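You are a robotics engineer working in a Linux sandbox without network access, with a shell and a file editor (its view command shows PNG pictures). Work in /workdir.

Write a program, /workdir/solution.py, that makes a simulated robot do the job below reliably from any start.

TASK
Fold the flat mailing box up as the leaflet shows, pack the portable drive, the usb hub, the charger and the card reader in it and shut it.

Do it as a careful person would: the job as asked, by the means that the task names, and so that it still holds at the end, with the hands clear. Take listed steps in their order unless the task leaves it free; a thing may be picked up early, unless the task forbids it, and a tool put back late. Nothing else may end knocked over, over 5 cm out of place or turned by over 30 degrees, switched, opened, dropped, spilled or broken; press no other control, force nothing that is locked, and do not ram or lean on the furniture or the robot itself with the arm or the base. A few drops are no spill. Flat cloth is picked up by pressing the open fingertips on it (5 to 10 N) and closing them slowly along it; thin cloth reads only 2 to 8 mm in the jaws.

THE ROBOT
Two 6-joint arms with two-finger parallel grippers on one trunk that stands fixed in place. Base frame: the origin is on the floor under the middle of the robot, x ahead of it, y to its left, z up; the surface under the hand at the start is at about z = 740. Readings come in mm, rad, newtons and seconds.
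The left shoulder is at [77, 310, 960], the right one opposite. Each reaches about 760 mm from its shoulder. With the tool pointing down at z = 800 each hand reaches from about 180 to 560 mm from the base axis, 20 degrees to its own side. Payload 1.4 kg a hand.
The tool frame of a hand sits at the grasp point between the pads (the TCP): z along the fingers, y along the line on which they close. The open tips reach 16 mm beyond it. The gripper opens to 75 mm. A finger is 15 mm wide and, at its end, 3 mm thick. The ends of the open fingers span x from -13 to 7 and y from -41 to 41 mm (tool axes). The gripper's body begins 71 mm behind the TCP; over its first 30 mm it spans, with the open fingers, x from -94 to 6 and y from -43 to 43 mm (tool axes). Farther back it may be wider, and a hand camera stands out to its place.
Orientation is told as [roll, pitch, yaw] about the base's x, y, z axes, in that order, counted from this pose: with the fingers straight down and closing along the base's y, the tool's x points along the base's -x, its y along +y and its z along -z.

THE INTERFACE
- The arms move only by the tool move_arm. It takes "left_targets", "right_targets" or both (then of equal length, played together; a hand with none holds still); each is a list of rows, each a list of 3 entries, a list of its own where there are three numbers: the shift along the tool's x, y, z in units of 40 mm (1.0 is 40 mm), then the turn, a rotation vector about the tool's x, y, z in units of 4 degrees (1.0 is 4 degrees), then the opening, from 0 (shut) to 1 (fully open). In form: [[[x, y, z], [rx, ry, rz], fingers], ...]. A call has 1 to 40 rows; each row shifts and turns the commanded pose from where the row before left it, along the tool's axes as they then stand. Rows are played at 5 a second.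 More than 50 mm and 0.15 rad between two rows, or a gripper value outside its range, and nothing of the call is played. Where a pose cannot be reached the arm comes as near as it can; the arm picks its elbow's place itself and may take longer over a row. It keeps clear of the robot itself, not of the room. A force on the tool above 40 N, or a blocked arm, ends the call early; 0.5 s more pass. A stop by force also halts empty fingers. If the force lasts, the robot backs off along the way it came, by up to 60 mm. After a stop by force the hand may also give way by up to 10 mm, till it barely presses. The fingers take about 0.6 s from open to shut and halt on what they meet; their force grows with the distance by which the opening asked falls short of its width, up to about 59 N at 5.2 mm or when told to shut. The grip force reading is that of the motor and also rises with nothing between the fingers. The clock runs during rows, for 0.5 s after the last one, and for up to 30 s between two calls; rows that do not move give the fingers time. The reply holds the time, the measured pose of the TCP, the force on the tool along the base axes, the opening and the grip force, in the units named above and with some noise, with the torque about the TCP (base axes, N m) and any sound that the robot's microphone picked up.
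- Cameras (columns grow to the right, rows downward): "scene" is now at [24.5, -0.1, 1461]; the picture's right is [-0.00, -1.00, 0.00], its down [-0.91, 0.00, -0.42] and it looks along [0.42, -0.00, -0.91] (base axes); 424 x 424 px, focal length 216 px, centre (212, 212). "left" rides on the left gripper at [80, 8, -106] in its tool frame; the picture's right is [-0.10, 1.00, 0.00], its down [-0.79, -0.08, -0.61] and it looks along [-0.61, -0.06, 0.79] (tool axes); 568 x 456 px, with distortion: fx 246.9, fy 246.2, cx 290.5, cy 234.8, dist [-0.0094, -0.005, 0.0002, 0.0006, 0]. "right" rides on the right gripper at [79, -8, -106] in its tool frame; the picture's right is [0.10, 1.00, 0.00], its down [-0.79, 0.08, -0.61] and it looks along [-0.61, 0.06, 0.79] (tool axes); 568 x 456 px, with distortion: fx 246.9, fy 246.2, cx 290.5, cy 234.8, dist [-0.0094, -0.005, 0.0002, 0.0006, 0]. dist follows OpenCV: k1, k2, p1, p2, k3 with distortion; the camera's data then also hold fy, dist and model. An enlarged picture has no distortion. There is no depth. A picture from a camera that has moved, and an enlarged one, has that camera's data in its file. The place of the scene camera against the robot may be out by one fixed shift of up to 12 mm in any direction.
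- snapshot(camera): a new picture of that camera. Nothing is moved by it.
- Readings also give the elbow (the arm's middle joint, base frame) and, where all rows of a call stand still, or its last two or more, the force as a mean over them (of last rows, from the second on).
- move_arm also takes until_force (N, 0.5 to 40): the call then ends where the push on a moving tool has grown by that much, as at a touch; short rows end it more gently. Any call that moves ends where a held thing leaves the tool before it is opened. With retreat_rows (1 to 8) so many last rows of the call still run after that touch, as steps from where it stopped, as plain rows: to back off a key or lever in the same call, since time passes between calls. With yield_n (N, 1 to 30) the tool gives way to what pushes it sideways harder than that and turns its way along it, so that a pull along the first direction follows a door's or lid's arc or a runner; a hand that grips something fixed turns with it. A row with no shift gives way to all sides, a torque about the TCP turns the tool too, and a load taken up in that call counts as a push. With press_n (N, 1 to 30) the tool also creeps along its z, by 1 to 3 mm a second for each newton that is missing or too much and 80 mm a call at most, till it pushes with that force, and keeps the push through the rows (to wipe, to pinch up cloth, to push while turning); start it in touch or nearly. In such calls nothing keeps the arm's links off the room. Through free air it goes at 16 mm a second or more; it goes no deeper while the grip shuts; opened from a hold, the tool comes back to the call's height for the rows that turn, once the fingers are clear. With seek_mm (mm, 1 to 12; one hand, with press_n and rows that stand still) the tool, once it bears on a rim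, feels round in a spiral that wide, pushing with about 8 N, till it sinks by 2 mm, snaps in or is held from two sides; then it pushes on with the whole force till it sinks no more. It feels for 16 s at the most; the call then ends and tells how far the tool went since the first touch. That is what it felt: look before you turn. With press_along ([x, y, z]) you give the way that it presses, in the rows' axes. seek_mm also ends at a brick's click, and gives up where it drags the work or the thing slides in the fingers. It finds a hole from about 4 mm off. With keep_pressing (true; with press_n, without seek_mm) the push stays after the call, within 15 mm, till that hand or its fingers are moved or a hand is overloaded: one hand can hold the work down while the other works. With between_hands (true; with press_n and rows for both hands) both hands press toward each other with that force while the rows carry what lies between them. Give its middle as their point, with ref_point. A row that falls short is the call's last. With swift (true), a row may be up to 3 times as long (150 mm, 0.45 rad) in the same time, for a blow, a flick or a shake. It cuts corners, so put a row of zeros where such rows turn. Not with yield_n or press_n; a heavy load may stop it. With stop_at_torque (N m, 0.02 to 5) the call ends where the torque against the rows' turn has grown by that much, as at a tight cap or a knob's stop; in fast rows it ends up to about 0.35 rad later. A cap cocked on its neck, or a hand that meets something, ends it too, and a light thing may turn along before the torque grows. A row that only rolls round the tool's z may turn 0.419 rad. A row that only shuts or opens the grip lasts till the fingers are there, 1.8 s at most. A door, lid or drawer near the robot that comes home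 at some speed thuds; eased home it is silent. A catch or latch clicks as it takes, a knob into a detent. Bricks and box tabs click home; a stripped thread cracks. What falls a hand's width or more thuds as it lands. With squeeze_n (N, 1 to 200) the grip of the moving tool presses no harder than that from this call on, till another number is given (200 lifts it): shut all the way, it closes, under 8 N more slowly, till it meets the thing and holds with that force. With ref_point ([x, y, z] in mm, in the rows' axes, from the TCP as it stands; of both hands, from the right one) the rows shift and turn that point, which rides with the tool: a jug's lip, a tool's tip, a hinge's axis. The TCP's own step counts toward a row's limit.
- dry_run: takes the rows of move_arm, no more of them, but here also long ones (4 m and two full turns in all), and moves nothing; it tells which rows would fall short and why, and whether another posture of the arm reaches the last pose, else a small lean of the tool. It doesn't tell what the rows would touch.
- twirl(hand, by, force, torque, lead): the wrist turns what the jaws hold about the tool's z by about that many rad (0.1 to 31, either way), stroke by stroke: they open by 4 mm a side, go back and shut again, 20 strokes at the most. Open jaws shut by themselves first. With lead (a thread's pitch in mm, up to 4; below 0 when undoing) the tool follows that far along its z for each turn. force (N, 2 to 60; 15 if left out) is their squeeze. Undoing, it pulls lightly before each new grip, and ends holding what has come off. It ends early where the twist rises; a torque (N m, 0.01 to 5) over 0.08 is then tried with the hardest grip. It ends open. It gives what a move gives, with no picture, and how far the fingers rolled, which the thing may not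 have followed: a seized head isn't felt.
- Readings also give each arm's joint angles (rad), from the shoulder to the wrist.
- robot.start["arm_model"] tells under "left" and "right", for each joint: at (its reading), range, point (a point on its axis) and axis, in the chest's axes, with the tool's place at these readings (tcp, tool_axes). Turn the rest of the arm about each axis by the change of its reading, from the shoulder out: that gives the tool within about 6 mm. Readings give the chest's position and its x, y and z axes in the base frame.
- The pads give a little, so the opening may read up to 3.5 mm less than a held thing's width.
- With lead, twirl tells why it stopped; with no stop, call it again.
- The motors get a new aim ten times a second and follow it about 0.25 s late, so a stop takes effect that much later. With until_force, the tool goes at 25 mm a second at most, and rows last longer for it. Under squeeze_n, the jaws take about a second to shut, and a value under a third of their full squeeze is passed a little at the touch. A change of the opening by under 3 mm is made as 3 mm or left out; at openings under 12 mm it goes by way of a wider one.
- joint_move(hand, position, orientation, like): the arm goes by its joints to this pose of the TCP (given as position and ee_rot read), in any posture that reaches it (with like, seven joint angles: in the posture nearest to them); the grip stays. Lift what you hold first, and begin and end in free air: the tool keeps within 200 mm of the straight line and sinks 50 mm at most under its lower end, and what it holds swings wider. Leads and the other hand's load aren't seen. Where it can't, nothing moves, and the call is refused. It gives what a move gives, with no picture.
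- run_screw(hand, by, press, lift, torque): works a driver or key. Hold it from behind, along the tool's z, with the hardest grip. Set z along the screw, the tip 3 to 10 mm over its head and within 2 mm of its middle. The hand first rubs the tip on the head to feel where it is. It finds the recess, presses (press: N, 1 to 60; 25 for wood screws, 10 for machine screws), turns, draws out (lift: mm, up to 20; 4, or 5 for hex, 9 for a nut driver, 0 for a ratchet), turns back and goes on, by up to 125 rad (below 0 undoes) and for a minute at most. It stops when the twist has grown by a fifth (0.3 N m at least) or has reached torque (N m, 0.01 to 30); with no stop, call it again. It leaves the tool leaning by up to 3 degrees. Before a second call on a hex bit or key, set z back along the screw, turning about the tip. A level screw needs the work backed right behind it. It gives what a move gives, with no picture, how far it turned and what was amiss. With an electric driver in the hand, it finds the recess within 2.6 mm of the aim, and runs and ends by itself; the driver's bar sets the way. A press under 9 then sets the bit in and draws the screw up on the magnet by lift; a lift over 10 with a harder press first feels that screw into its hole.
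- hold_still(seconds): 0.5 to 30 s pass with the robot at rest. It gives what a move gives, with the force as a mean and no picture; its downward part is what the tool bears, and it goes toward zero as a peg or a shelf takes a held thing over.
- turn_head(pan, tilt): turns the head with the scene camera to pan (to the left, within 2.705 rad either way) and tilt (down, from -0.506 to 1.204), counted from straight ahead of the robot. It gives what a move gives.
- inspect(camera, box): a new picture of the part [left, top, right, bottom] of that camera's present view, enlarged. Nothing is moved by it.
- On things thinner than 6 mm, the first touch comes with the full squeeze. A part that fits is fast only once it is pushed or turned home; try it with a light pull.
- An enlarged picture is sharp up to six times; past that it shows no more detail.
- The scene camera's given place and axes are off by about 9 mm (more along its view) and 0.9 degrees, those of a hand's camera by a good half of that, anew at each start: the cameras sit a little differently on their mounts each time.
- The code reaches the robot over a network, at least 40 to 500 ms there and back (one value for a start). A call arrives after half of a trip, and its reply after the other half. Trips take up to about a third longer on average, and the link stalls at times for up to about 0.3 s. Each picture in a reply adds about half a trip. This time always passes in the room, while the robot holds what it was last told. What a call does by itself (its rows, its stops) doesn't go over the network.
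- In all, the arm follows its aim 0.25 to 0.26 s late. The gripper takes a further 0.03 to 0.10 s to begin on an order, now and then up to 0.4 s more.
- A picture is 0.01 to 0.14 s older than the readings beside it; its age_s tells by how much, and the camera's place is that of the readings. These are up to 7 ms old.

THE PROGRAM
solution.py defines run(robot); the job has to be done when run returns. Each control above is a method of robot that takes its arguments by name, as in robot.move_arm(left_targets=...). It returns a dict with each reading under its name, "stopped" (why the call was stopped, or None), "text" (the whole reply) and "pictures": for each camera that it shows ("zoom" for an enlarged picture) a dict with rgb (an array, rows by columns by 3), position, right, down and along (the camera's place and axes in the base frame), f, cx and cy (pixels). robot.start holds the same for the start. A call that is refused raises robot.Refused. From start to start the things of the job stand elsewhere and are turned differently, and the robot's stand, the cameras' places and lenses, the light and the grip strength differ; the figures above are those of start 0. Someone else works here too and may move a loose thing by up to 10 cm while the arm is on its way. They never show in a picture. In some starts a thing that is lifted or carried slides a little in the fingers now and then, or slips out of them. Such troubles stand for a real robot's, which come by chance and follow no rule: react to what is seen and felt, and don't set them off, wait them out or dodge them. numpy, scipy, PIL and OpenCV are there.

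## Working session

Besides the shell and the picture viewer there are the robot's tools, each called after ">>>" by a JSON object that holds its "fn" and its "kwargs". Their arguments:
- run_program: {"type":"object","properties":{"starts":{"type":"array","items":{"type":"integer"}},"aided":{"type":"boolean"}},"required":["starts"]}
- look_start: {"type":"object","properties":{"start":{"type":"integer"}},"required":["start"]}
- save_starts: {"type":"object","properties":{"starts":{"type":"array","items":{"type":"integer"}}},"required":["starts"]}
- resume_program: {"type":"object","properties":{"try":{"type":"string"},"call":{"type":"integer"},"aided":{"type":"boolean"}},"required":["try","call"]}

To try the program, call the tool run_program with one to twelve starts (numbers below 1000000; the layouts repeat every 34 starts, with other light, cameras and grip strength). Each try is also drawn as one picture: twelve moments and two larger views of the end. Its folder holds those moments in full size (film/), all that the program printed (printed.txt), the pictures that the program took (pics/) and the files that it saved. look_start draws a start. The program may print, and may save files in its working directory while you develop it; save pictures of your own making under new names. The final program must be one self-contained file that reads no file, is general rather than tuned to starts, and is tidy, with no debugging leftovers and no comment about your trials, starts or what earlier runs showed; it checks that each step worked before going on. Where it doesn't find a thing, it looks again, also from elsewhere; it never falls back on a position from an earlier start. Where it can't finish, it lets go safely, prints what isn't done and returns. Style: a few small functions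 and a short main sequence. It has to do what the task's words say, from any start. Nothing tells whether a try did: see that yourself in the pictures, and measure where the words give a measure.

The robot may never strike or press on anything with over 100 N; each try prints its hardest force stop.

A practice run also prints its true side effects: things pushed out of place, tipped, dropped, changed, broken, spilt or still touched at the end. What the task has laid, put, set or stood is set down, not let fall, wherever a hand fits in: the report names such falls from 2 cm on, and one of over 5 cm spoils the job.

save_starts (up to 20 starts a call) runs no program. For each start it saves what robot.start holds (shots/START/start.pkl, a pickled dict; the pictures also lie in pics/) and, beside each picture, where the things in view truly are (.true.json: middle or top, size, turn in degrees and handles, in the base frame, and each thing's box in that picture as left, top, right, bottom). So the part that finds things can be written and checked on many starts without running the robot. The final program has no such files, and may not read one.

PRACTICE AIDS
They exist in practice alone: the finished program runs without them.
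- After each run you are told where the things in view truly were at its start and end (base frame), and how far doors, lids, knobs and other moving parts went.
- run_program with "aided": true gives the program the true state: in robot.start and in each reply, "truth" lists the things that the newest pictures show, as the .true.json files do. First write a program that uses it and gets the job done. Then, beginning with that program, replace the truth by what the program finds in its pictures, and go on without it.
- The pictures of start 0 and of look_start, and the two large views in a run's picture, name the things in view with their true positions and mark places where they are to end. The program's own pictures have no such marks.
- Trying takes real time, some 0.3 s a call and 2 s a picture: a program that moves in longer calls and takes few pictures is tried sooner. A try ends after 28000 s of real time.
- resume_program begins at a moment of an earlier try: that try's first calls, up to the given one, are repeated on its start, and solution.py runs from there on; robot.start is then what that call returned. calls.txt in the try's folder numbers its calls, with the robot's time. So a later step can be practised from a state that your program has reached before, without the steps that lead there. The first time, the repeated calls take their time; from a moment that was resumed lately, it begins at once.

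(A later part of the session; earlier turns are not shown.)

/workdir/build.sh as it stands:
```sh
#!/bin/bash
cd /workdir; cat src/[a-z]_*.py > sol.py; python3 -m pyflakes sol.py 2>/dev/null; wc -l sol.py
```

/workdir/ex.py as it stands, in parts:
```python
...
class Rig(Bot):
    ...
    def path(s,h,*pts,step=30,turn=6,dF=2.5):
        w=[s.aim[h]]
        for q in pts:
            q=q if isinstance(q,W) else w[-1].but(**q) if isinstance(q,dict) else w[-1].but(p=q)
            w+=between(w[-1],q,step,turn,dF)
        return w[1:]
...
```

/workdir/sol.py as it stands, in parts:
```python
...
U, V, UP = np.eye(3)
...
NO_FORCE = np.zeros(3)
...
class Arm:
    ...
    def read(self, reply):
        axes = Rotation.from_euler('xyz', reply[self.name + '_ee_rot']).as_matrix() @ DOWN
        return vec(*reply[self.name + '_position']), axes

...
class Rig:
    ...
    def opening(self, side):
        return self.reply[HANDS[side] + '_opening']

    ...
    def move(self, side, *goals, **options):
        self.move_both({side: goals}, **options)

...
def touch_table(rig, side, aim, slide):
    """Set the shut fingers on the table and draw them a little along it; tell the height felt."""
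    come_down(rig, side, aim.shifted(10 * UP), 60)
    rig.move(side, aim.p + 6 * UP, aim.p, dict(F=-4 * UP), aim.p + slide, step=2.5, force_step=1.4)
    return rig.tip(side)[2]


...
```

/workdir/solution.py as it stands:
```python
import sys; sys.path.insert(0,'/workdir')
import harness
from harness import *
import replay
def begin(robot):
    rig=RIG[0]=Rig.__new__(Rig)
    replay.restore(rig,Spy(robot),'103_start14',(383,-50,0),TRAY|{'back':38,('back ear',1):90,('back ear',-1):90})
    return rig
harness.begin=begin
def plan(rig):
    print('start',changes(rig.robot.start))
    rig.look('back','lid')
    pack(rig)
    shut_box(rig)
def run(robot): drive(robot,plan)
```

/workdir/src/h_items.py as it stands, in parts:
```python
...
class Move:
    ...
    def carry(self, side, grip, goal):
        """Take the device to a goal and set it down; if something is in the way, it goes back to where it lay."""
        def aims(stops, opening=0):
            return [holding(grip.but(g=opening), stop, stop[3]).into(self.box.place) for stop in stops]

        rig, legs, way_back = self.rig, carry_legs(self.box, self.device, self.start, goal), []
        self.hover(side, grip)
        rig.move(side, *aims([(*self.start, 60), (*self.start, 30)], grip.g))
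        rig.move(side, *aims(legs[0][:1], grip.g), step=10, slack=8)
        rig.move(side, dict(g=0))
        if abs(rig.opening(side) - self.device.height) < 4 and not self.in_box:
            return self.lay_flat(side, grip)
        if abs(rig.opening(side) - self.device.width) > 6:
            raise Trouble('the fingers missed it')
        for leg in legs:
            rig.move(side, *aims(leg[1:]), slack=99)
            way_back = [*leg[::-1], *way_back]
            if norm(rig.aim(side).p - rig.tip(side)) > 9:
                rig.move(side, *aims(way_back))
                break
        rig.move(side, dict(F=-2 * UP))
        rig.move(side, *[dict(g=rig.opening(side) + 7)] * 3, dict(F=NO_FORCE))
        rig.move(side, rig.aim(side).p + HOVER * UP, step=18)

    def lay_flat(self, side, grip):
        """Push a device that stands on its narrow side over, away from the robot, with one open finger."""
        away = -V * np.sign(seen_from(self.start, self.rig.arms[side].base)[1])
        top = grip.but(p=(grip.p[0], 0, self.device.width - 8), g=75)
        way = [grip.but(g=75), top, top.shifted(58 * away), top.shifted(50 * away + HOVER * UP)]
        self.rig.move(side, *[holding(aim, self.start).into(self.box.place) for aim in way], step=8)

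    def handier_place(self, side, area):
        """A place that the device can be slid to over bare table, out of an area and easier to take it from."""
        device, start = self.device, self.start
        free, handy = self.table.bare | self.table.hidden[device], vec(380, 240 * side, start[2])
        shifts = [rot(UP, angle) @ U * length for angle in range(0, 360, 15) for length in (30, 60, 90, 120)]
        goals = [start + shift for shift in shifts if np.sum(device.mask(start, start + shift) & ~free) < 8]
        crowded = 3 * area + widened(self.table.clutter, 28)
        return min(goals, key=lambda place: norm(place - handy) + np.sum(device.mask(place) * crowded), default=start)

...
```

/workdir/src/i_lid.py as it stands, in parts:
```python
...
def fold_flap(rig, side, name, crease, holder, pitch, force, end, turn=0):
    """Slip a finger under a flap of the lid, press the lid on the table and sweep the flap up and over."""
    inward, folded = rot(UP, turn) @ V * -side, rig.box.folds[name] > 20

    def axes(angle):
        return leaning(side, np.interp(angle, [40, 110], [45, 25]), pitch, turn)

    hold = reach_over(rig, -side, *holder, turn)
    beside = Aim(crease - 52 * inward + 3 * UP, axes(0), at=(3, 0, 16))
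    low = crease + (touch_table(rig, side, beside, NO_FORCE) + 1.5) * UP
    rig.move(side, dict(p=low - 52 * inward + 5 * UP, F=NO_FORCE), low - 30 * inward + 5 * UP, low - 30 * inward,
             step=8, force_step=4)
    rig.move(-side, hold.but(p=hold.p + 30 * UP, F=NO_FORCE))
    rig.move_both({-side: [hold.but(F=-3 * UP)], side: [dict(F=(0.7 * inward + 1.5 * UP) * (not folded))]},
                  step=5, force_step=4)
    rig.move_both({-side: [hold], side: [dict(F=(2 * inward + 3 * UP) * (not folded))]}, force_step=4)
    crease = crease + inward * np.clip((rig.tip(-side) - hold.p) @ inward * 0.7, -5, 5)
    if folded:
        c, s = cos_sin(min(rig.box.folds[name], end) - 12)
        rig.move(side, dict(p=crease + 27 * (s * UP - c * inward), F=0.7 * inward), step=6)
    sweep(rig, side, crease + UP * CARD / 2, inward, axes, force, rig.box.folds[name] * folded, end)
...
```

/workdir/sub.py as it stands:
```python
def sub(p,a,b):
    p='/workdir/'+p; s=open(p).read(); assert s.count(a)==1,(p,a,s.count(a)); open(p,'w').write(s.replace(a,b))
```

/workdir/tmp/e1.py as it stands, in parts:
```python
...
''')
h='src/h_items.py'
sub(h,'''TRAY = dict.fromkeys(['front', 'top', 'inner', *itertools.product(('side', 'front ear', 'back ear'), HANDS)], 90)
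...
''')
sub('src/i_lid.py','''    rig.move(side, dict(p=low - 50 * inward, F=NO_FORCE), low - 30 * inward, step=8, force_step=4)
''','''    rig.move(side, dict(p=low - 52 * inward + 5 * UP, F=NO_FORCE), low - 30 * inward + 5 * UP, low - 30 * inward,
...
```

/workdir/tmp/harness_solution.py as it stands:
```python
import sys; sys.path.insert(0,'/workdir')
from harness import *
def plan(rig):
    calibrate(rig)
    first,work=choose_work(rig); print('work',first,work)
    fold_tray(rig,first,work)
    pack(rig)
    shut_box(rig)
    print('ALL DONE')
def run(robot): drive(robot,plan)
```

```bash
cd /workdir; grep -v -E "^[0-9]+ (HOVER (portable|charger|card)|carry:.* r\[)" runs/106*/trace.txt | cut -c1-210 | head -110
```

```text
start RS=90 RFE=90 RBE=93 WT=92 FW=89 IW=88 @386,-52,0 dri:410,-14,11,y179 hub:538,147,16,y14,t90 cha:433,-282,10,y-6 rea:622,-293,8,y114
2 t732 LOOK q0.84 [386.2 -50.5   0.4] true-[-0.2 -1.5 -0.4] BW=31(nan) L=0(nan) 0.7s
5 HOVER usb hub q0.36 [543. 154. 105.] d[0. 0. 3.] err[5 6 1]
8 hover:1465 LBE=92 LS=92 BW=33 LFE=90 
10 HOVER usb hub q0.19 [541. 142.  99.] d[ -2. -12.  -6.] err[ 3 -6 -5]
moving the usb hub: it is not where it was
   TROUBLE in play: a pose was out of reach
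11 let_go:729 l[151 213 123] lag[0 0 0] F[1 -1 -1] o74.7   left hand out of reach, approached as far as the arm can: row 6 (row 6: joint 4 at its end (1 is at the shoulder); short by 17.0 mm and 0.0 rad)
15 t750 LOOK q0.84 [386.  -50.2   0.4] true-[ 0.  -1.8 -0.4]  0.1s
16 WEAK portable drive q0.62 [415. -12.  90.] d err[5 0 1]
18 HOVER usb hub q0.36 [543. 154. 105.] d[0. 0. 3.] err[5 5 1]
23 HOVER usb hub q0.22 [541. 143.  99.] d[ -2. -11.  -6.] err[ 3 -6 -5]
moving the usb hub: it is not where it was
   TROUBLE in play: a pose was out of reach
24 let_go:729 l[152 210 125] lag[0 0 0] F[1 -1 -1] o74.7   left hand out of reach, approached as far as the arm can: row 6 (row 6: joint 4 at its end (1 is at the shoulder); short by 17.0 mm and 0.0 rad)
28 t766 LOOK q0.84 [386.5 -50.2   0.3] true-[-0.5 -1.8 -0.3]  0.1s
31 HOVER usb hub q0.36 [543. 154. 105.] d[0. 0. 3.] err[4 5 1]
36 HOVER usb hub q0.20 [539.  142.5  96. ] d[ -4.  -11.5  -9. ] err[ 0 -6 -8]
38 carry:1487 l[156 202 36] lag[2 1 -1] F[-4 2 0] o53.7  
39 carry:1488 l[160 202 8] lag[-2 2 -3] F[0 1 0] o53.7  
40 carry:1489 l[160 202 8] lag[-2 1 -2] F[-1 0 1] o17.1 hub:546,149,16,y169,t90 
moving the usb hub: the left hand cannot reach
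   TROUBLE in play: a pose was out of reach
41 let_go:729 l[158 209 120] lag[0 0 0] F[0 0 -1] o74.7 hub:546,149,16,y-162,t90  left hand out of reach, approached as far as the arm can: row 8 (row 8: joint 4 at its end (1 is at the shoulder); short by 7.0 
45 t789 LOOK q0.84 [386.2 -50.2   0.3] true-[-0.2 -1.8 -0.3]  0.1s
48 HOVER usb hub q0.40 [550.  156.  110.2] d[1. 2. 6.] err[4 5 2]
51 hover:1465 RLW=2 
67 t822 LOOK q0.84 [386.  -50.2   0.4] true-[ 0.  -1.8 -0.4]  0.1s
70 HOVER usb hub q0.40 [550.  156.  110.2] d[1. 2. 6.] err[4 5 2]
89 t852 LOOK q0.84 [384.  -51.   -0.6] true-[ 0.  -2.  -0.4]  0.1s
92 HOVER usb hub q0.40 [550.  156.  110.2] d[1. 2. 6.] err[4 5 2]
97 HOVER usb hub q0.50 [553.  155.5 104.2] d[ 3.  -0.5 -6. ] err[ 7  4 -4]
98 draw:1548 l[171 206 26] lag[2 0 2] F[1 0 2] hub:545,149,16,y172,t90 
99 draw:1549 l[175 206 15] lag[-2 0 3] F[1 0 8] hub:545,149,16,y-167,t90 
100 draw:1550 l[35 244 1] lag[22 -7 17] F[5 -1 2] hub:442,140,16,y41,t90 
101 draw:1551 l[53 240 106] lag[3 -4 2] F[-1 0 -1]  
103 t872 LOOK q0.84 [384.2 -51.   -0.6] true-[-0.2 -2.  -0.4]  0.1s
105 WEAK usb hub q0.62 [445.5 146.  136.5] d err[4 5 5]
106 HOVER usb hub q0.25 [445.5 146.  148.5] d[ 0.  0. 12.] err[ 4  5 17]
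111 HOVER usb hub q0.19 [444.  139.5 136.5] d[ -1.5  -6.5 -12. ] err[ 3 -2  5]
113 carry:1487 l[55 201 29] lag[4 -3 5] F[-1 0 1] o54.3  
114 carry:1488 l[55 201 1] lag[4 -3 3] F[-1 0 3] o54.3  
115 carry:1489 l[57 201 1] lag[3 -3 3] F[1 0 5] o17.1 hub:446,146,16,y66,t90 
116 lay_flat:1509 l[82 243 109] lag[3 -3 5] F[0 0 -2] o75.0 hub:460,168,16,y-108,t90 
118 t894 LOOK q0.84 [384.2 -51.   -0.6] true-[-0.2 -2.  -0.4]  0.1s
120 WEAK usb hub q0.62 [463.  174.5 159. ] d err[ 3  4 -3]
121 HOVER usb hub q0.31 [463.  174.  157.5] d[ 0.  -0.5 -1.5] err[ 3  4 -5]
126 HOVER usb hub q0.21 [462.5 168.  141. ] d[ -0.5  -6.  -16.5] err[  2  -2 -21]
128 carry:1487 l[73 228 32] lag[3 -3 2] F[0 1 0] o54.0  
129 carry:1488 l[73 228 2] lag[4 -3 2] F[1 0 2] o54.0  
130 carry:1489 l[72 229 2] lag[4 -3 2] F[-1 1 2] o17.1 hub:462,175,16,y-115,t90 
131 lay_flat:1509 l[92 273 108] lag[3 -1 6] F[0 0 0] o74.7 hub:472,198,16,y-117,t90 
133 t916 LOOK q0.84 [384.2 -51.   -0.6] true-[-0.2 -2.  -0.4]  0.1s
135 WEAK usb hub q0.62 [476.  205.5 150. ] d err[ 4  6 -3]
136 HOVER usb hub q0.29 [475.  204.5 166.5] d[-1.  -1.  16.5] err[ 3  4 13]
141 HOVER usb hub q0.09 [475.  197.  160.5] d[ 0.  -7.5 -6. ] err[ 3 -3  7]
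143 carry:1487 l[86 260 27] lag[2 -4 7] F[2 0 2] o53.7  
144 carry:1488 l[84 260 2] lag[5 -3 2] F[0 0 4] o53.7  
145 carry:1489 l[83 259 2] lag[5 -3 2] F[-1 1 3] o17.1 hub:473,205,16,y-98,t90 
146 lay_flat:1509 l[96 308 110] lag[3 -3 4] F[-1 1 0] o75.0 hub:480,230,16,y73,t90 
148 t938 LOOK q0.84 [384.2 -51.   -0.6] true-[-0.2 -2.  -0.4]  0.1s
150 WEAK usb hub q0.59 [484. 238. 177.] d err[ 4  6 14]
151 HOVER usb hub q0.27 [482. 237. 177.] d[-2. -1.  0.] err[ 2  5 14]
156 HOVER usb hub q0.31 [479.  240.5 165. ] d[ -3.    3.5 -12. ] err[-1  8  2]
157 draw:1548 l[101 292 34] lag[3 -3 -6] F[-1 1 7] hub:480,230,16,y-124,t90 
158 draw:1549 l[100 293 32] lag[4 -4 -14] F[0 1 17] hub:480,230,16,y-112,t90 
159 draw:1550 l[22 285 31] lag[-8 3 -13] F[3 1 15] hub:407,223,16,y-105,t89 
160 draw:1551 l[12 289 106] lag[2 -1 2] F[-1 0 0] hub:404,223,16,y41,t90 
162 t961 LOOK q0.84 [384.2 -51.   -0.6] true-[-0.2 -2.  -0.4]  0.1s
164 WEAK usb hub q0.53 [408.  233.5 171. ] d err[ 4  8 40]
165 HOVER usb hub q0.25 [406.  229.5 177. ] d[-2. -4.  6.] err[ 2  4 46]
170 HOVER usb hub q0.17 [406.  223.5 174. ] d[ 0. -6. -3.] err[ 2 -2 43]
172 carry:1487 l[11 284 33] lag[8 -3 1] F[-1 0 0] o54.0  
173 carry:1488 l[11 284 2] lag[8 -3 2] F[0 0 0] o54.0  
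moving the usb hub: the left hand is not where it should be
174 let_go:729 l[9 284 113] lag[10 -3 -109] F[-1 0 -1] o66.0  
178 t979 LOOK q0.84 [384.2 -51.   -0.6] true-[-0.2 -2.  -0.4]  0.1s
180 WEAK usb hub q0.53 [408.  233.5 171. ] d err[ 4  8 40]
181 HOVER usb hub q0.25 [406.  229.5 177. ] d[-2. -4.  6.] err[ 2  4 46]
ENDED GiveUp('packing the usb hub') [('plan', 13), ('pack', 1620)]
end t=979 calls=183 real=329 cpu=29
```

```bash
cd /workdir && cat > tmp/e2.py <<'EOF'
import sys,re; sys.path.insert(0,'/workdir')
from sub import sub
h='src/h_items.py'
sub(h,'''        if abs(rig.opening(side) - self.device.height) < 4 and not self.in_box:
            return self.lay_flat(side, grip)
        if abs(rig.opening(side) - self.device.width) > 6:
''','''        if abs(rig.opening(side) - self.device.width) > 6 and abs(rig.opening(side) - self.device.height) > 3:
''')
s=open(h).read(); a=s.index('    def lay_flat'); b=s.index('    def handier_place'); open(h,'w').write(s[:a]+s[b:])
EOF
python3 tmp/e2.py && ./build.sh
```

```text
1851 sol.py
```

>>> {"fn": "resume_program", "kwargs": {"try": "103_start14", "call": 435, "aided": true}}

```text
start 14: the program ran to its end; ended at 1079 s after 221 calls; force stops 0; side effects: none; picture: runs/107_start14/film.png
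truly, at the start (base frame, mm): flat mailing box middle [426.0, -61.0, 741.0], turned -104.0 degrees; portable drive middle [348.0, 201.0, 748.0], turned -127.0 degrees; flat mailing box inside top [428.0, -61.0, 743.0], turned -104.0 degrees; usb hub middle [674.0, 106.0, 749.0], turned -175.0 degrees; charger middle [433.0, -282.0, 750.0], turned -6.0 degrees; card reader middle [714.0, -245.0, 748.0], turned 114.0 degrees; flat mailing box right front ear middle [302.0, -158.0, 741.0], turned to -0.0 degrees (shut 90.0, open 0.0); flat mailing box right side middle [396.0, -182.0, 741.0], turned to 0.0 degrees (shut 90.0, open 0.0); flat mailing box left front ear middle [362.0, 83.0, 741.0], turned to -0.0 degrees (shut 90.0, open 0.0); flat mailing box right back ear middle [487.0, -204.0, 741.0], turned to 0.0 degrees (shut 90.0, open 0.0); flat mailing box front wall middle [335.0, -38.0, 741.0], turned to -0.0 degrees (shut 90.0, open 0.0); flat mailing box wall top middle [310.0, -32.0, 741.0], turned to -0.0 degrees (shut 90.0, open 0.0); flat mailing box inner wall middle [285.0, -26.0, 741.0], turned to -0.0 degrees (shut 90.0, open 0.0); flat mailing box left side middle [456.0, 59.0, 741.0], turned to 0.0 degrees (shut 90.0, open 0.0); flat mailing box back wall middle [518.0, -84.0, 741.0], turned to -0.0 degrees (shut 90.0, open 0.0); flat mailing box right lid wing middle [579.0, -217.0, 741.0], turned to 0.0 degrees (shut 90.0, open 0.0)
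truly, at the end (base frame, mm): flat mailing box middle [381.0, 74.0, 741.0], turned 180.0 degrees; portable drive middle [419.0, 50.0, 751.0], turned 89.0 degrees; flat mailing box inside top [381.0, 72.0, 743.0], turned 180.0 degrees; usb hub middle [420.0, 104.0, 759.0], turned 91.0 degrees; key brush middle [345.0, 445.0, 781.0], turned -90.0 degrees; air bulb middle [345.0, 385.0, 784.0], turned -90.0 degrees; lens pen middle [345.0, 505.0, 773.0], turned -90.0 degrees; flat mailing box wall top middle [381.0, 142.0, 787.0], turned to 88.5 degrees (shut 90.0, open 0.0); flat mailing box front wall middle [381.0, 145.0, 764.0], turned to 89.4 degrees (shut 90.0, open 0.0); flat mailing box inner wall middle [381.0, 138.0, 765.0], turned to 90.6 degrees (shut 90.0, open 0.0); flat mailing box lid flap middle [381.0, 134.0, 763.0], turned to 84.8 degrees (shut 90.0, open 0.0); purple cloth middle [546.0, 296.0, 760.0], its own corners [[492.0, 222.0, 742.0], [560.0, 270.0, 741.0], [671.0, 291.0, 741.0], [440.0, 378.0, 741.0]], 31% lying open; flat mailing box right side middle [279.0, 74.0, 764.0], turned to 89.7 degrees (shut 90.0, open 0.0); flat mailing box right lid wing middle [285.0, 69.0, 767.0], turned to 93.6 degrees (shut 90.0, open 0.0); flat mailing box lid middle [381.0, 67.0, 784.0], turned to 94.8 degrees (shut 90.0, open 0.0); kit tray middle [526.0, 540.0, 753.0], turned -90.0 degrees
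truly, parts that move: flat mailing box right front ear turns from 90 (shut) to 0 (open) degrees: -0 at the start, -0 to -0 on the way, -0 at the end; flat mailing box right side turns from 90 (shut) to 0 (open) degrees: 0 at the start, 0 to 89.7 on the way, 89.7 at the end; flat mailing box left front ear turns from 90 (shut) to 0 (open) degrees: -0 at the start, -0 to -0 on the way, -0 at the end; flat mailing box right back ear turns from 90 (shut) to 0 (open) degrees: 0 at the start, 0 to 92.9 on the way, 89.7 at the end; flat mailing box front wall turns from 90 (shut) to 0 (open) degrees: -0 at the start, -0 to 89.8 on the way, 89.4 at the end; flat mailing box wall top turns from 90 (shut) to 0 (open) degrees: -0 at the start, -0 to 91.6 on the way, 88.5 at the end; flat mailing box inner wall turns from 90 (shut) to 0 (open) degrees: -0 at the start, -0 to 90.8 on the way, 90.6 at the end; flat mailing box left side turns from 90 (shut) to 0 (open) degrees: 0 at the start, 0 to 91.7 on the way, 91.5 at the end
start RS=90 RBE=93 WT=92 FW=89 IW=88 @386,-52,0 dri:410,-14,11,y179 hub:538,147,16,y14,t90 cha:433,-282,10,y-6 rea:622,-293,8,y114
moving the usb hub: it is not where it was
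   TROUBLE in play: a pose was out of reach
moving the usb hub: it is not where it was
   TROUBLE in play: a pose was out of reach
end t=1079 calls=221 real=474 cpu=20
```

```bash
cd /workdir; grep -E "hub|fold_flap|touch_table|LOOK" runs/107*/trace.txt | cut -c1-150 | head -70; cp tmp/harness_solution.py solution.py
```

```text
start RS=90 RBE=93 WT=92 FW=89 IW=88 @386,-52,0 dri:410,-14,11,y179 hub:538,147,16,y14,t90 cha:433,-282,10,y-6 rea:622,-293,8,y114
2 t732 LOOK q0.84 [386.2 -50.5   0.4] true-[-0.2 -1.5 -0.4] BW=31(nan) L=0(nan) 0.7s
5 HOVER usb hub q0.36 [543. 154. 105.] d[0. 0. 3.] err[5 6 1]
10 HOVER usb hub q0.21 [541. 144.  99.] d[ -2. -10.  -6.] err[ 3 -4 -5]
moving the usb hub: it is not where it was
15 t749 LOOK q0.84 [386.2 -50.5   0.4] true-[-0.2 -1.5 -0.4]  0.1s
18 HOVER usb hub q0.36 [543. 154. 105.] d[0. 0. 3.] err[5 6 1]
23 HOVER usb hub q0.22 [540.5 142.   97.5] d[ -2.5 -12.   -7.5] err[ 2 -6 -7]
moving the usb hub: it is not where it was
28 t766 LOOK q0.84 [386.5 -50.2   0.3] true-[-0.5 -1.8 -0.3]  0.1s
31 HOVER usb hub q0.36 [543. 154. 105.] d[0. 0. 3.] err[4 5 1]
36 HOVER usb hub q0.21 [541. 142.  99.] d[ -2. -12.  -6.] err[ 2 -7 -5]
40 carry:1489 l[157 202 3] lag[0 1 2] F[-1 0 1] o17.1 hub:544,149,16,y8,t90 
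41 carry:1493 l[158 203 31] lag[0 0 2] F[0 -1 -1] o17.1 hub:543,149,42,y143,t90 
42 carry:1493 l[0 170 30] lag[0 0 2] F[2 -1 -1] o17.1 hub:388,117,43,y-58,t90 
43 carry:1493 l[0 169 58] lag[0 1 1] F[0 1 -1] o17.1 hub:388,117,70,y-112,t90 
44 carry:1493 l[-30 38 59] lag[-1 1 0] F[-1 2 -1] o17.1 hub:356,-15,72,y89,t90 
45 carry:1493 l[-31 39 7] lag[0 0 1] F[0 0 0] o17.1 hub:355,-14,21,y-39,t90 
46 carry:1498 l[-31 40 6] lag[0 -1 2] F[-2 1 3] o17.1 hub:355,-13,19,y48,t90 
47 carry:1499 l[-31 40 6] lag[0 -1 2] F[0 1 0] o24.0 hub:355,-13,19,y-174,t90 
50 t797 LOOK q0.85 [386.  -50.2   0.1] true-[ 0.  -1.8 -1.1]  0.1s
53 HOVER usb hub q0.17 [364.5 -10.5  96. ] d[ 2.  -0.5  6. ] err[10  1 -1]
67 carry:1493 r[27 -50 6] lag[4 0 1] F[-1 -1 2] o39.3 hub:355,-13,19,y172,t90 cha:413,-106,13,y0 
69 carry:1499 r[26 -50 4] lag[5 0 3] F[-1 1 0] o46.2 hub:355,-13,19,y-178,t90 
72 t829 LOOK q0.84 [386.  -50.5   0.3] true-[ 0.  -1.5 -1.3]  0.1s
75 HOVER usb hub q0.16 [364.  -10.5  96. ] d[ 1.5 -0.5  6. ] err[9 1 3]
90 carry:1498 r[-27 -50 10] lag[2 2 0] F[0 -1 4] o39.0 hub:355,-13,19,y178,t90 
91 carry:1499 r[-27 -50 8] lag[2 2 2] F[1 0 3] o45.9 @385,-53,-1 hub:355,-13,19,y162,t90 
92 carry:1500 r[-24 -52 101] lag[-1 4 0] F[0 0 0] o45.9 hub:355,-13,19,y-180,t90 
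94 t859 LOOK q0.84 [385.2 -50.8  -0.1] true-[-0.2 -2.2 -0.9]  0.2s
97 HOVER usb hub q0.19 [361.5 -11.   98.2] d[-1.   0.   8.2] err[6 0 7]
102 grip_wall:1031 r[-70 -16 26] lag[2 1 2] F[0 0 3] o8.7 IW=89 hub:355,-13,19,y174,t90 
103 grip_wall:1034 r[-70 -16 26] lag[2 1 2] F[0 0 3] o8.7 hub:355,-13,19,y171,t90 
104 slide_box:1056 r[-110 23 26] lag[2 2 2] F[2 -1 2] o8.7 @345,-13,-1 dri:370,25,11,y178 hub:316,26,19,y-167,t90 cha:373,-67,13,y0 rea:319,-62,11,y17
105 release_wall:1039 r[-69 -17 85] lag[1 2 -2] F[0 0 -1] o29.7 hub:316,26,19,y180,t90 
107 t876 LOOK q0.78 [344.2 -11.8  -0.6] true-[ 0.8 -1.2 -0.4]  0.2s
111 hold_down:989 l[-65 62 47] lag[-3 -2 0] F[0 1 11] hub:316,26,19,y-123,t90 
113 lay_lid_back:1630 r[181 -73 6] lag[6 3 5] F[-1 -1 4] BW=0 hub:316,26,19,y-81,t90 
114 lay_lid_back:1632 r[157 -71 75] lag[2 1 1] F[1 -1 -2] BW=8 hub:316,26,19,y-113,t90 
115 lift_off:993 l[-64 59 82] lag[-4 1 -2] F[0 0 0] hub:316,26,19,y180,t90 
117 t896 LOOK q0.79 [344.5 -11.8  -0.6] true-[ 0.5 -1.2 -0.4] BW=7(nan) L=0(nan) 0.6s
121 touch_table:1011 l[190 150 3] lag[0 -1 0] F[-1 0 5]  
122 fold_flap:1669 l[191 128 7] lag[-1 -1 -3] F[-3 0 1]  
123 fold_flap:1671 r[179 -49 32] lag[1 4 0] F[0 -1 1]  
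124 fold_flap:1672 r[174 -51 3] lag[6 6 -1] F[-2 -2 7] l[193 126 8] lag[-3 1 -4] F[-1 1 -2] LLW=9 BW=0 @345,-15,-2 tilt2 dri:370,23,17,y178,t2 hub:316
125 fold_flap:1674 r[173 -53 -1] lag[7 8 3] F[-2 -2 17] l[193 125 8] lag[-3 2 -3] F[1 2 -3] LLW=19 dri:370,24,12,y178 hub:316,25,19,y115,t90 
126 sweep:1654 l[195 114 22] lag[-5 -3 -10] F[1 7 1] LLW=44 hub:317,26,19,y135,t90 
127 sweep:1654 l[195 107 27] lag[-5 -3 -4] F[-1 5 -1] LLW=60 hub:317,26,19,y128,t90 
129 sweep:1654 l[195 102 28] lag[-5 -6 -1] F[0 6 0] LLW=69 hub:317,26,19,y134,t90 
130 sweep:1654 l[195 95 30] lag[-5 -1 -2] F[1 5 0] LLW=87 hub:317,26,19,y130,t90 
131 sweep:1654 l[194 91 29] lag[-4 -4 -1] F[-1 6 0] LLW=96 hub:317,26,19,y133,t90 
132 sweep:1654 l[194 84 27] lag[-4 -1 0] F[0 4 1] LLW=111 hub:317,26,19,y136,t90 
135 sweep:1654 l[194 73 19] lag[-4 -4 -1] F[-2 4 4] LLW=143 hub:317,26,19,y142,t90 
137 fold_flap:1681 l[192 72 3] lag[-2 -7 4] F[-1 1 23] LLW=172 hub:317,26,19,y-145,t90 
138 fold_flap:1687 l[194 100 72] lag[-4 0 -2] F[1 -1 0] LLW=94 hub:317,26,19,y120,t90 
139 lift_off:993 r[181 -48 79] lag[-1 3 1] F[0 1 0] BW=4 @347,-14,-2 hub:318,26,19,y179,t90 rea:320,-62,11,y178 
141 t935 LOOK q0.76 [345.2 -12.2  -1.1] true-[ 1.8 -1.8 -0.9] LLW=101(nan) BW=4(nan) 0.6s
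145 touch_table:1011 r[190 -153 1] lag[0 4 2] F[-2 0 6]  
146 fold_flap:1669 r[188 -129 3] lag[2 2 0] F[-3 0 1] cha:374,-67,13,y-1 
147 fold_flap:1671 l[180 46 32] lag[0 -1 0] F[1 0 0]  
148 fold_flap:1672 l[175 49 3] lag[5 -4 -1] F[-4 1 6] r[189 -127 4] lag[1 0 -1] F[0 -1 -1] RLW=9 BW=0 @347,-13,-1 tilt1 hub:318,27,20,y-91,t90 cha:374
149 fold_flap:1674 l[174 50 -1] lag[6 -5 3] F[-3 3 18] r[189 -126 3] lag[1 -1 -1] F[1 -2 -3] RLW=15 hub:318,27,19,y-130,t90 cha:374,-66,13,y0 rea:321,
150 sweep:1654 r[190 -122 8] lag[0 9 2] F[1 -9 -3] RLW=19 dri:372,25,11,y179 hub:318,26,19,y-124,t90 
151 sweep:1654 r[192 -116 18] lag[-2 4 -4] F[-2 -7 0] RLW=38 @349,-14,-1 hub:319,26,19,y-129,t90 
153 sweep:1654 r[192 -102 23] lag[-2 6 4] F[2 -4 0] hub:319,25,19,y-133,t90 
154 sweep:1654 r[191 -101 24] lag[-1 6 3] F[1 -5 -3] hub:319,25,19,y-126,t90 
155 sweep:1654 r[192 -98 25] lag[-2 4 2] F[0 -6 -1] RLW=77 hub:319,25,19,y-131,t90 
157 sweep:1654 r[191 -87 25] lag[-1 2 2] F[-2 -6 0] RLW=104 hub:319,25,19,y-134,t90 
158 sweep:1654 r[190 -82 24] lag[0 2 2] F[-1 -6 1] RLW=116 hub:319,25,19,y-138,t90 
160 sweep:1654 r[190 -76 19] lag[0 4 1] F[0 -4 5] RLW=137 hub:319,25,19,y-145,t90 
```

```bash
cd /workdir && python3 - <<'EOF'
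from sub import sub
sub('src/i_lid.py','''    low = crease + (touch_table(rig, side, beside, NO_FORCE) + 1.5) * UP
    rig.move(side, dict(p=low - 52 * inward + 5 * UP, F=NO_FORCE), low - 30 * inward + 5 * UP, low - 30 * inward,
             step=8, force_step=4)
''','''    under = crease - 30 * inward + touch_table(rig, side, beside, NO_FORCE) * UP
    rig.move(side, dict(p=under - 22 * inward + 6 * UP, F=NO_FORCE), under + 6 * UP, under, step=8, force_step=4)
''')
EOF
./build.sh
```

```text
1850 sol.py
```

>>> {"fn": "run_program", "kwargs": {"starts": [14,45,34,43], "aided": true}}

```text
start 14: the program ran to its end; ended at 1066 s after 644 calls; force stops 0; side effects: none; picture: runs/108_start14/film.png
truly, at the start (base frame, mm): flat mailing box middle [426.0, -61.0, 741.0], turned -104.0 degrees; portable drive middle [348.0, 201.0, 748.0], turned -127.0 degrees; flat mailing box inside top [428.0, -61.0, 743.0], turned -104.0 degrees; usb hub middle [674.0, 106.0, 749.0], turned -175.0 degrees; charger middle [433.0, -282.0, 750.0], turned -6.0 degrees; card reader middle [714.0, -245.0, 748.0], turned 114.0 degrees; flat mailing box right front ear middle [302.0, -158.0, 741.0], turned to -0.0 degrees (shut 90.0, open 0.0); flat mailing box right side middle [396.0, -182.0, 741.0], turned to 0.0 degrees (shut 90.0, open 0.0); flat mailing box left front ear middle [362.0, 83.0, 741.0], turned to -0.0 degrees (shut 90.0, open 0.0); flat mailing box right back ear middle [487.0, -204.0, 741.0], turned to 0.0 degrees (shut 90.0, open 0.0); flat mailing box front wall middle [335.0, -38.0, 741.0], turned to -0.0 degrees (shut 90.0, open 0.0); flat mailing box wall top middle [310.0, -32.0, 741.0], turned to -0.0 degrees (shut 90.0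, open 0.0); flat mailing box inner wall middle [285.0, -26.0, 741.0], turned to -0.0 degrees (shut 90.0, open 0.0); flat mailing box left side middle [456.0, 59.0, 741.0], turned to 0.0 degrees (shut 90.0, open 0.0); flat mailing box back wall middle [518.0, -84.0, 741.0], turned to -0.0 degrees (shut 90.0, open 0.0); flat mailing box right lid wing middle [579.0, -217.0, 741.0], turned to 0.0 degrees (shut 90.0, open 0.0)
truly, at the end (base frame, mm): flat mailing box middle [386.0, 74.0, 741.0], turned -180.0 degrees; portable drive middle [426.0, 48.0, 751.0], turned 90.0 degrees; flat mailing box inside top [386.0, 72.0, 743.0], turned -180.0 degrees; usb hub middle [421.0, 103.0, 759.0], turned 92.0 degrees; charger middle [333.0, 44.0, 753.0], turned -88.0 degrees; key brush middle [345.0, 445.0, 781.0], turned -90.0 degrees; air bulb middle [345.0, 385.0, 784.0], turned -90.0 degrees; lens pen middle [345.0, 505.0, 773.0], turned -90.0 degrees; flat mailing box wall top middle [386.0, 142.0, 787.0], turned to 88.7 degrees (shut 90.0, open 0.0); flat mailing box front wall middle [386.0, 146.0, 764.0], turned to 89.4 degrees (shut 90.0, open 0.0); flat mailing box inner wall middle [386.0, 138.0, 765.0], turned to 90.4 degrees (shut 90.0, open 0.0); flat mailing box lid flap middle [386.0, 134.0, 765.0], turned to 85.5 degrees (shut 90.0, open 0.0); purple cloth middle [546.0, 296.0, 760.0], its own corners [[492.0, 222.0, 742.0], [560.0, 270.0, 741.0], [671.0, 291.0, 741.0], [440.0, 378.0, 741.0]], 31% lying open; flat mailing box right side middle [285.0, 73.0, 764.0], turned to 89.7 degrees (shut 90.0, open 0.0); flat mailing box right lid wing middle [290.0, 68.0, 768.0], turned to 93.6 degrees (shut 90.0, open 0.0); flat mailing box lid middle [386.0, 67.0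, 785.0], turned to 94.1 degrees (shut 90.0, open 0.0)
truly, parts that move: flat mailing box right front ear turns from 90 (shut) to 0 (open) degrees: -0 at the start, -44.3 to 150.9 on the way, 89.6 at the end; flat mailing box right side turns from 90 (shut) to 0 (open) degrees: 0 at the start, 0 to 152 on the way, 89.7 at the end; flat mailing box left front ear turns from 90 (shut) to 0 (open) degrees: -0 at the start, -43.8 to 157.8 on the way, 89.6 at the end; flat mailing box right back ear turns from 90 (shut) to 0 (open) degrees: 0 at the start, -44.2 to 172 on the way, 89.4 at the end; flat mailing box front wall turns from 90 (shut) to 0 (open) degrees: -0 at the start, -0 to 99.2 on the way, 89.4 at the end; flat mailing box wall top turns from 90 (shut) to 0 (open) degrees: -0 at the start, -0 to 97.8 on the way, 88.7 at the end; flat mailing box inner wall turns from 90 (shut) to 0 (open) degrees: -0 at the start, -0 to 113.3 on the way, 90.4 at the end; flat mailing box left side turns from 90 (shut) to 0 (open) degrees: 0 at the start, 0 to 152 on the way, 91.5 at the end
work -1 [391. -50.   0.]
373 roll_front:1276 r[-69 -68 8] lag[1 -2 -1] F[3 0 12] o9.0 IW=98 WT=82 @386,-53,1 tilt1  heard: click, click
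moving the usb hub: it is not where it was
   TROUBLE in play: a pose was out of reach
moving the usb hub: it is not where it was
   TROUBLE in play: a pose was out of reach
ALL DONE
end t=1065 calls=644 real=1304 cpu=60

start 45: the program ran to its end; ended at 1038 s after 662 calls; force stops 0; side effects: none; picture: runs/108_start45/film.png
truly, at the start (base frame, mm): flat mailing box middle [454.0, 2.0, 741.0], turned -116.0 degrees; portable drive middle [349.0, 231.0, 748.0], turned 13.0 degrees; flat mailing box inside top [455.0, 1.0, 743.0], turned -116.0 degrees; usb hub middle [572.0, 215.0, 749.0], turned 73.0 degrees; charger middle [327.0, -245.0, 750.0], turned -93.0 degrees; card reader middle [476.0, -279.0, 748.0], turned -88.0 degrees; flat mailing box inner wall middle [323.0, 66.0, 741.0], turned to 0.0 degrees (shut 90.0, open 0.0); flat mailing box wall top middle [346.0, 55.0, 741.0], turned to 0.0 degrees (shut 90.0, open 0.0); flat mailing box front wall middle [369.0, 43.0, 741.0], turned to 0.0 degrees (shut 90.0, open 0.0); flat mailing box left front ear middle [422.0, 156.0, 741.0], turned to 0.0 degrees (shut 90.0, open 0.0); flat mailing box right front ear middle [312.0, -67.0, 741.0], turned to -0.0 degrees (shut 90.0, open 0.0); flat mailing box left side middle [509.0, 113.0, 741.0], turned to 0.0 degrees (shut 90.0, open 0.0); flat mailing box right side middle [399.0, -110.0, 741.0], turned to -0.0 degrees (shut 90.0, open 0.0); flat mailing box right back ear middle [483.0, -151.0, 742.0], turned to 0.0 degrees (shut 90.0, open 0.0); flat mailing box back wall middle [539.0, -40.0, 742.0], turned to 0.0 degrees (shut 90.0, open 0.0); flat mailing box left back ear middle [593.0, 72.0, 742.0], turned to 0.0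 degrees (shut 90.0, open 0.0)
truly, at the end (base frame, mm): flat mailing box middle [393.0, 62.0, 741.0], turned -179.0 degrees; flat mailing box inside top [393.0, 60.0, 743.0], turned -179.0 degrees; usb hub middle [434.0, 96.0, 752.0], turned -89.0 degrees; air bulb middle [295.0, 435.0, 784.0], turned -90.0 degrees; key brush middle [295.0, 495.0, 781.0], turned -90.0 degrees; lens pen middle [295.0, 555.0, 773.0], turned -90.0 degrees; purple cloth middle [496.0, 346.0, 760.0], its own corners [[442.0, 272.0, 742.0], [510.0, 319.0, 741.0], [621.0, 341.0, 741.0], [391.0, 427.0, 741.0]], 31% lying open; flat mailing box wall top middle [392.0, 130.0, 787.0], turned to 89.6 degrees (shut 90.0, open 0.0); flat mailing box front wall middle [392.0, 134.0, 764.0], turned to 89.4 degrees (shut 90.0, open 0.0); flat mailing box inner wall middle [392.0, 126.0, 764.0], turned to 89.5 degrees (shut 90.0, open 0.0); flat mailing box lid flap middle [392.0, 122.0, 762.0], turned to 84.3 degrees (shut 90.0, open 0.0); flat mailing box right side middle [292.0, 60.0, 764.0], turned to 89.7 degrees (shut 90.0, open 0.0); flat mailing box right lid wing middle [297.0, 55.0, 766.0], turned to 92.8 degrees (shut 90.0, open 0.0); kit tray middle [476.0, 590.0, 753.0], turned -90.0 degrees; supply tester middle [220.0, -710.0, 751.0], turned -176.0 degrees; flat mailing box lid middle [394.0, 55.0, 783.0], turned to 95.3 degrees (shut 90.0, open 0.0)
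truly, parts that move: flat mailing box inner wall turns from 90 (shut) to 0 (open) degrees: 0 at the start, 0 to 112.7 on the way, 89.5 at the end; flat mailing box wall top turns from 90 (shut) to 0 (open) degrees: 0 at the start, 0 to 97.7 on the way, 89.6 at the end; flat mailing box front wall turns from 90 (shut) to 0 (open) degrees: 0 at the start, 0 to 101.5 on the way, 89.4 at the end; flat mailing box left front ear turns from 90 (shut) to 0 (open) degrees: 0 at the start, -39.5 to 153.7 on the way, 89.6 at the end; flat mailing box right front ear turns from 90 (shut) to 0 (open) degrees: -0 at the start, -29.5 to 158.1 on the way, 89.6 at the end; flat mailing box left side turns from 90 (shut) to 0 (open) degrees: 0 at the start, 0 to 150.7 on the way, 89.7 at the end; flat mailing box right side turns from 90 (shut) to 0 (open) degrees: -0 at the start, -0 to 147.9 on the way, 89.7 at the end; flat mailing box right back ear turns from 90 (shut) to 0 (open) degrees: 0 at the start, -29.5 to 172 on the way, 89.5 at the end
work -1 [391.   0.   0.]
377 roll_front:1276 r[-71 -69 5] lag[3 -1 2] F[0 2 12] o9.0 IW=98 WT=82 @390,-5,0 tilt1  heard: click, click
ALL DONE
end t=1038 calls=662 real=1286 cpu=50

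start 34: the program ran to its end; ended at 989 s after 721 calls; force stops 0; side effects: none; picture: runs/108_start34/film.png
truly, at the start (base frame, mm): flat mailing box middle [350.0, -32.0, 741.0], turned -90.0 degrees; portable drive middle [295.0, 263.0, 748.0], turned -107.0 degrees; flat mailing box inside top [352.0, -32.0, 743.0], turned -90.0 degrees; usb hub middle [529.0, 177.0, 749.0], turned -27.0 degrees; charger middle [278.0, -281.0, 750.0], turned 28.0 degrees; card reader middle [498.0, -258.0, 748.0], turned -143.0 degrees; flat mailing box right side middle [350.0, -156.0, 741.0], turned to 0.0 degrees (shut 90.0, open 0.0); flat mailing box right front ear middle [253.0, -156.0, 741.0], turned to -0.0 degrees (shut 90.0, open 0.0); flat mailing box right back ear middle [444.0, -156.0, 741.0], turned to 0.0 degrees (shut 90.0, open 0.0); flat mailing box left front ear middle [254.0, 92.0, 741.0], turned to -0.0 degrees (shut 90.0, open 0.0); flat mailing box front wall middle [256.0, -32.0, 741.0], turned to -0.0 degrees (shut 90.0, open 0.0); flat mailing box back wall middle [445.0, -32.0, 741.0], turned to -0.0 degrees (shut 90.0, open 0.0); flat mailing box wall top middle [230.0, -32.0, 741.0], turned to -0.0 degrees (shut 90.0, open 0.0); flat mailing box right lid wing middle [536.0, -146.0, 741.0], turned to 0.0 degrees (shut 90.0, open 0.0); flat mailing box left side middle [351.0, 92.0, 741.0], turned to 0.0 degrees (shut 90.0, open 0.0); flat mailing box inner wall middle [205.0, -32.0, 741.0], turned to 0.0 degrees (shut 90.0, open 0.0)
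truly, at the end (base frame, mm): flat mailing box middle [376.0, 58.0, 741.0], turned -178.0 degrees; flat mailing box inside top [376.0, 56.0, 743.0], turned -178.0 degrees; usb hub middle [420.0, 90.0, 752.0], turned 93.0 degrees; key brush middle [245.0, 445.0, 781.0], turned -90.0 degrees; air bulb middle [245.0, 385.0, 784.0], turned -90.0 degrees; lens pen middle [245.0, 505.0, 773.0], turned -90.0 degrees; purple cloth middle [446.0, 296.0, 760.0], its own corners [[392.0, 222.0, 742.0], [460.0, 269.0, 741.0], [571.0, 291.0, 741.0], [341.0, 377.0, 741.0]], 31% lying open; kit tray middle [426.0, 540.0, 753.0], turned -90.0 degrees; flat mailing box wall top middle [374.0, 127.0, 787.0], turned to 89.5 degrees (shut 90.0, open 0.0); flat mailing box front wall middle [374.0, 130.0, 764.0], turned to 89.4 degrees (shut 90.0, open 0.0); flat mailing box inner wall middle [374.0, 123.0, 764.0], turned to 89.6 degrees (shut 90.0, open 0.0); flat mailing box lid flap middle [374.0, 118.0, 762.0], turned to 84.5 degrees (shut 90.0, open 0.0); flat mailing box right side middle [275.0, 55.0, 764.0], turned to 89.7 degrees (shut 90.0, open 0.0); flat mailing box right lid wing middle [281.0, 50.0, 766.0], turned to 93.9 degrees (shut 90.0, open 0.0); flat mailing box lid middle [377.0, 51.0, 784.0], turned to 95.1 degrees (shut 90.0, open 0.0); supply tester middle [170.0, -760.0, 751.0], turned -176.0 degrees
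truly, parts that move: flat mailing box right side turns from 90 (shut) to 0 (open) degrees: 0 at the start, 0 to 152.6 on the way, 89.7 at the end; flat mailing box right front ear turns from 90 (shut) to 0 (open) degrees: -0 at the start, -46.2 to 154.9 on the way, 89.6 at the end; flat mailing box right back ear turns from 90 (shut) to 0 (open) degrees: 0 at the start, -46.2 to 172 on the way, 89.6 at the end; flat mailing box left front ear turns from 90 (shut) to 0 (open) degrees: -0 at the start, -72.6 to 155.8 on the way, 89.6 at the end; flat mailing box front wall turns from 90 (shut) to 0 (open) degrees: -0 at the start, -0 to 99.1 on the way, 89.4 at the end; flat mailing box back wall turns from 90 (shut) to 0 (open) degrees: -0 at the start, -1.4 to 90.6 on the way, 87.4 at the end; flat mailing box wall top turns from 90 (shut) to 0 (open) degrees: -0 at the start, -0 to 97.7 on the way, 89.5 at the end; flat mailing box right lid wing turns from 90 (shut) to 0 (open) degrees: 0 at the start, 0 to 172 on the way, 93.9 at the end
work -1 [351. -25.   0.]
404 roll_front:1276 r[-68 -69 6] lag[-1 -1 1] F[1 0 12] o9.0 IW=96 WT=85  heard: click, click
ALL DONE
end t=989 calls=721 real=1227 cpu=52

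start 43: the program ran to its end; ended at 515 s after 338 calls; force stops 0; side effects: none; picture: runs/108_start43/film.png
truly, at the start (base frame, mm): flat mailing box middle [419.0, 22.0, 741.0], turned -120.0 degrees; portable drive middle [367.0, 247.0, 748.0], turned -98.0 degrees; flat mailing box inside top [420.0, 21.0, 743.0], turned -120.0 degrees; usb hub middle [573.0, 193.0, 749.0], turned -77.0 degrees; charger middle [293.0, -268.0, 750.0], turned -20.0 degrees; card reader middle [467.0, -271.0, 748.0], turned -17.0 degrees; flat mailing box inner wall middle [292.0, 94.0, 741.0], turned to 0.0 degrees (shut 90.0, open 0.0); flat mailing box wall top middle [314.0, 82.0, 741.0], turned to -0.0 degrees (shut 90.0, open 0.0); flat mailing box right side middle [357.0, -86.0, 741.0], turned to 0.0 degrees (shut 90.0, open 0.0); flat mailing box front wall middle [337.0, 69.0, 741.0], turned to -0.0 degrees (shut 90.0, open 0.0); flat mailing box right front ear middle [273.0, -38.0, 741.0], turned to -0.0 degrees (shut 90.0, open 0.0); flat mailing box right back ear middle [439.0, -132.0, 741.0], turned to 0.0 degrees (shut 90.0, open 0.0); flat mailing box left front ear middle [396.0, 178.0, 741.0], turned to -0.0 degrees (shut 90.0, open 0.0); flat mailing box right lid wing middle [524.0, -169.0, 741.0], turned to 0.0 degrees (shut 90.0, open 0.0); flat mailing box left side middle [480.0, 130.0, 741.0], turned to 0.0 degrees (shut 90.0, open 0.0); flat mailing box back wall middle [501.0, -24.0, 741.0], turned to -0.0 degrees (shut 90.0, open 0.0)
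truly, at the end (base frame, mm): flat mailing box middle [419.0, 23.0, 741.0], turned -119.0 degrees; portable drive middle [367.0, 247.0, 748.0], turned -98.0 degrees; flat mailing box inside top [421.0, 22.0, 743.0], turned -119.0 degrees; usb hub middle [365.0, 336.0, 749.0], turned -77.0 degrees; charger middle [293.0, -268.0, 750.0], turned -20.0 degrees; card reader middle [467.0, -271.0, 748.0], turned -17.0 degrees; air bulb middle [295.0, 435.0, 784.0], turned -90.0 degrees; key brush middle [295.0, 495.0, 781.0], turned -90.0 degrees; lens pen middle [295.0, 555.0, 773.0], turned -90.0 degrees; purple cloth middle [492.0, 353.0, 759.0], its own corners [[410.0, 324.0, 752.0], [506.0, 318.0, 741.0], [621.0, 341.0, 741.0], [388.0, 427.0, 741.0]], 32% lying open; flat mailing box left front ear middle [396.0, 178.0, 742.0], turned to 0.0 degrees (shut 90.0, open 0.0); flat mailing box inner wall middle [292.0, 94.0, 742.0], turned to -0.0 degrees (shut 90.0, open 0.0); flat mailing box right back ear middle [445.0, -122.0, 761.0], turned to 0.1 degrees (shut 90.0, open 0.0); kit tray middle [476.0, 590.0, 753.0], turned -90.0 degrees; flat mailing box right side middle [364.0, -76.0, 761.0], turned to 59.6 degrees (shut 90.0, open 0.0); flat mailing box wall top middle [314.0, 82.0, 742.0], turned to -0.0 degrees (shut 90.0, open 0.0)
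truly, parts that move: flat mailing box inner wall turns from 90 (shut) to 0 (open) degrees: 0 at the start, 0 to 0 on the way, -0 at the end; flat mailing box wall top turns from 90 (shut) to 0 (open) degrees: -0 at the start, -0 to -0 on the way, -0 at the end; flat mailing box right side turns from 90 (shut) to 0 (open) degrees: 0 at the start, 0 to 67.7 on the way, 59.6 at the end; flat mailing box front wall turns from 90 (shut) to 0 (open) degrees: -0 at the start, -0 to -0 on the way, 0 at the end; flat mailing box right front ear turns from 90 (shut) to 0 (open) degrees: -0 at the start, -0 to -0 on the way, 0 at the end; flat mailing box right back ear turns from 90 (shut) to 0 (open) degrees: 0 at the start, 0 to 0.1 on the way, 0.1 at the end; flat mailing box left front ear turns from 90 (shut) to 0 (open) degrees: -0 at the start, -0 to -0 on the way, 0 at the end; flat mailing box right lid wing turns from 90 (shut) to 0 (open) degrees: 0 at the start, 0 to 0 on the way, -0 at the end
work -1 [391.  25.   0.]
moving the usb hub: the fingers missed it
folding the side walls up: the right hand is not where it should be
folding the side walls up: the right hand is not where it should be
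folding the side walls up: the right hand is not where it should be
folding the side walls up: the right hand is not where it should be
ENDED GiveUp('folding the side walls up') [('plan', 6), ('fold_tray', 1807), ('ensure', 1793)]
end t=514 calls=338 real=540 cpu=32
```

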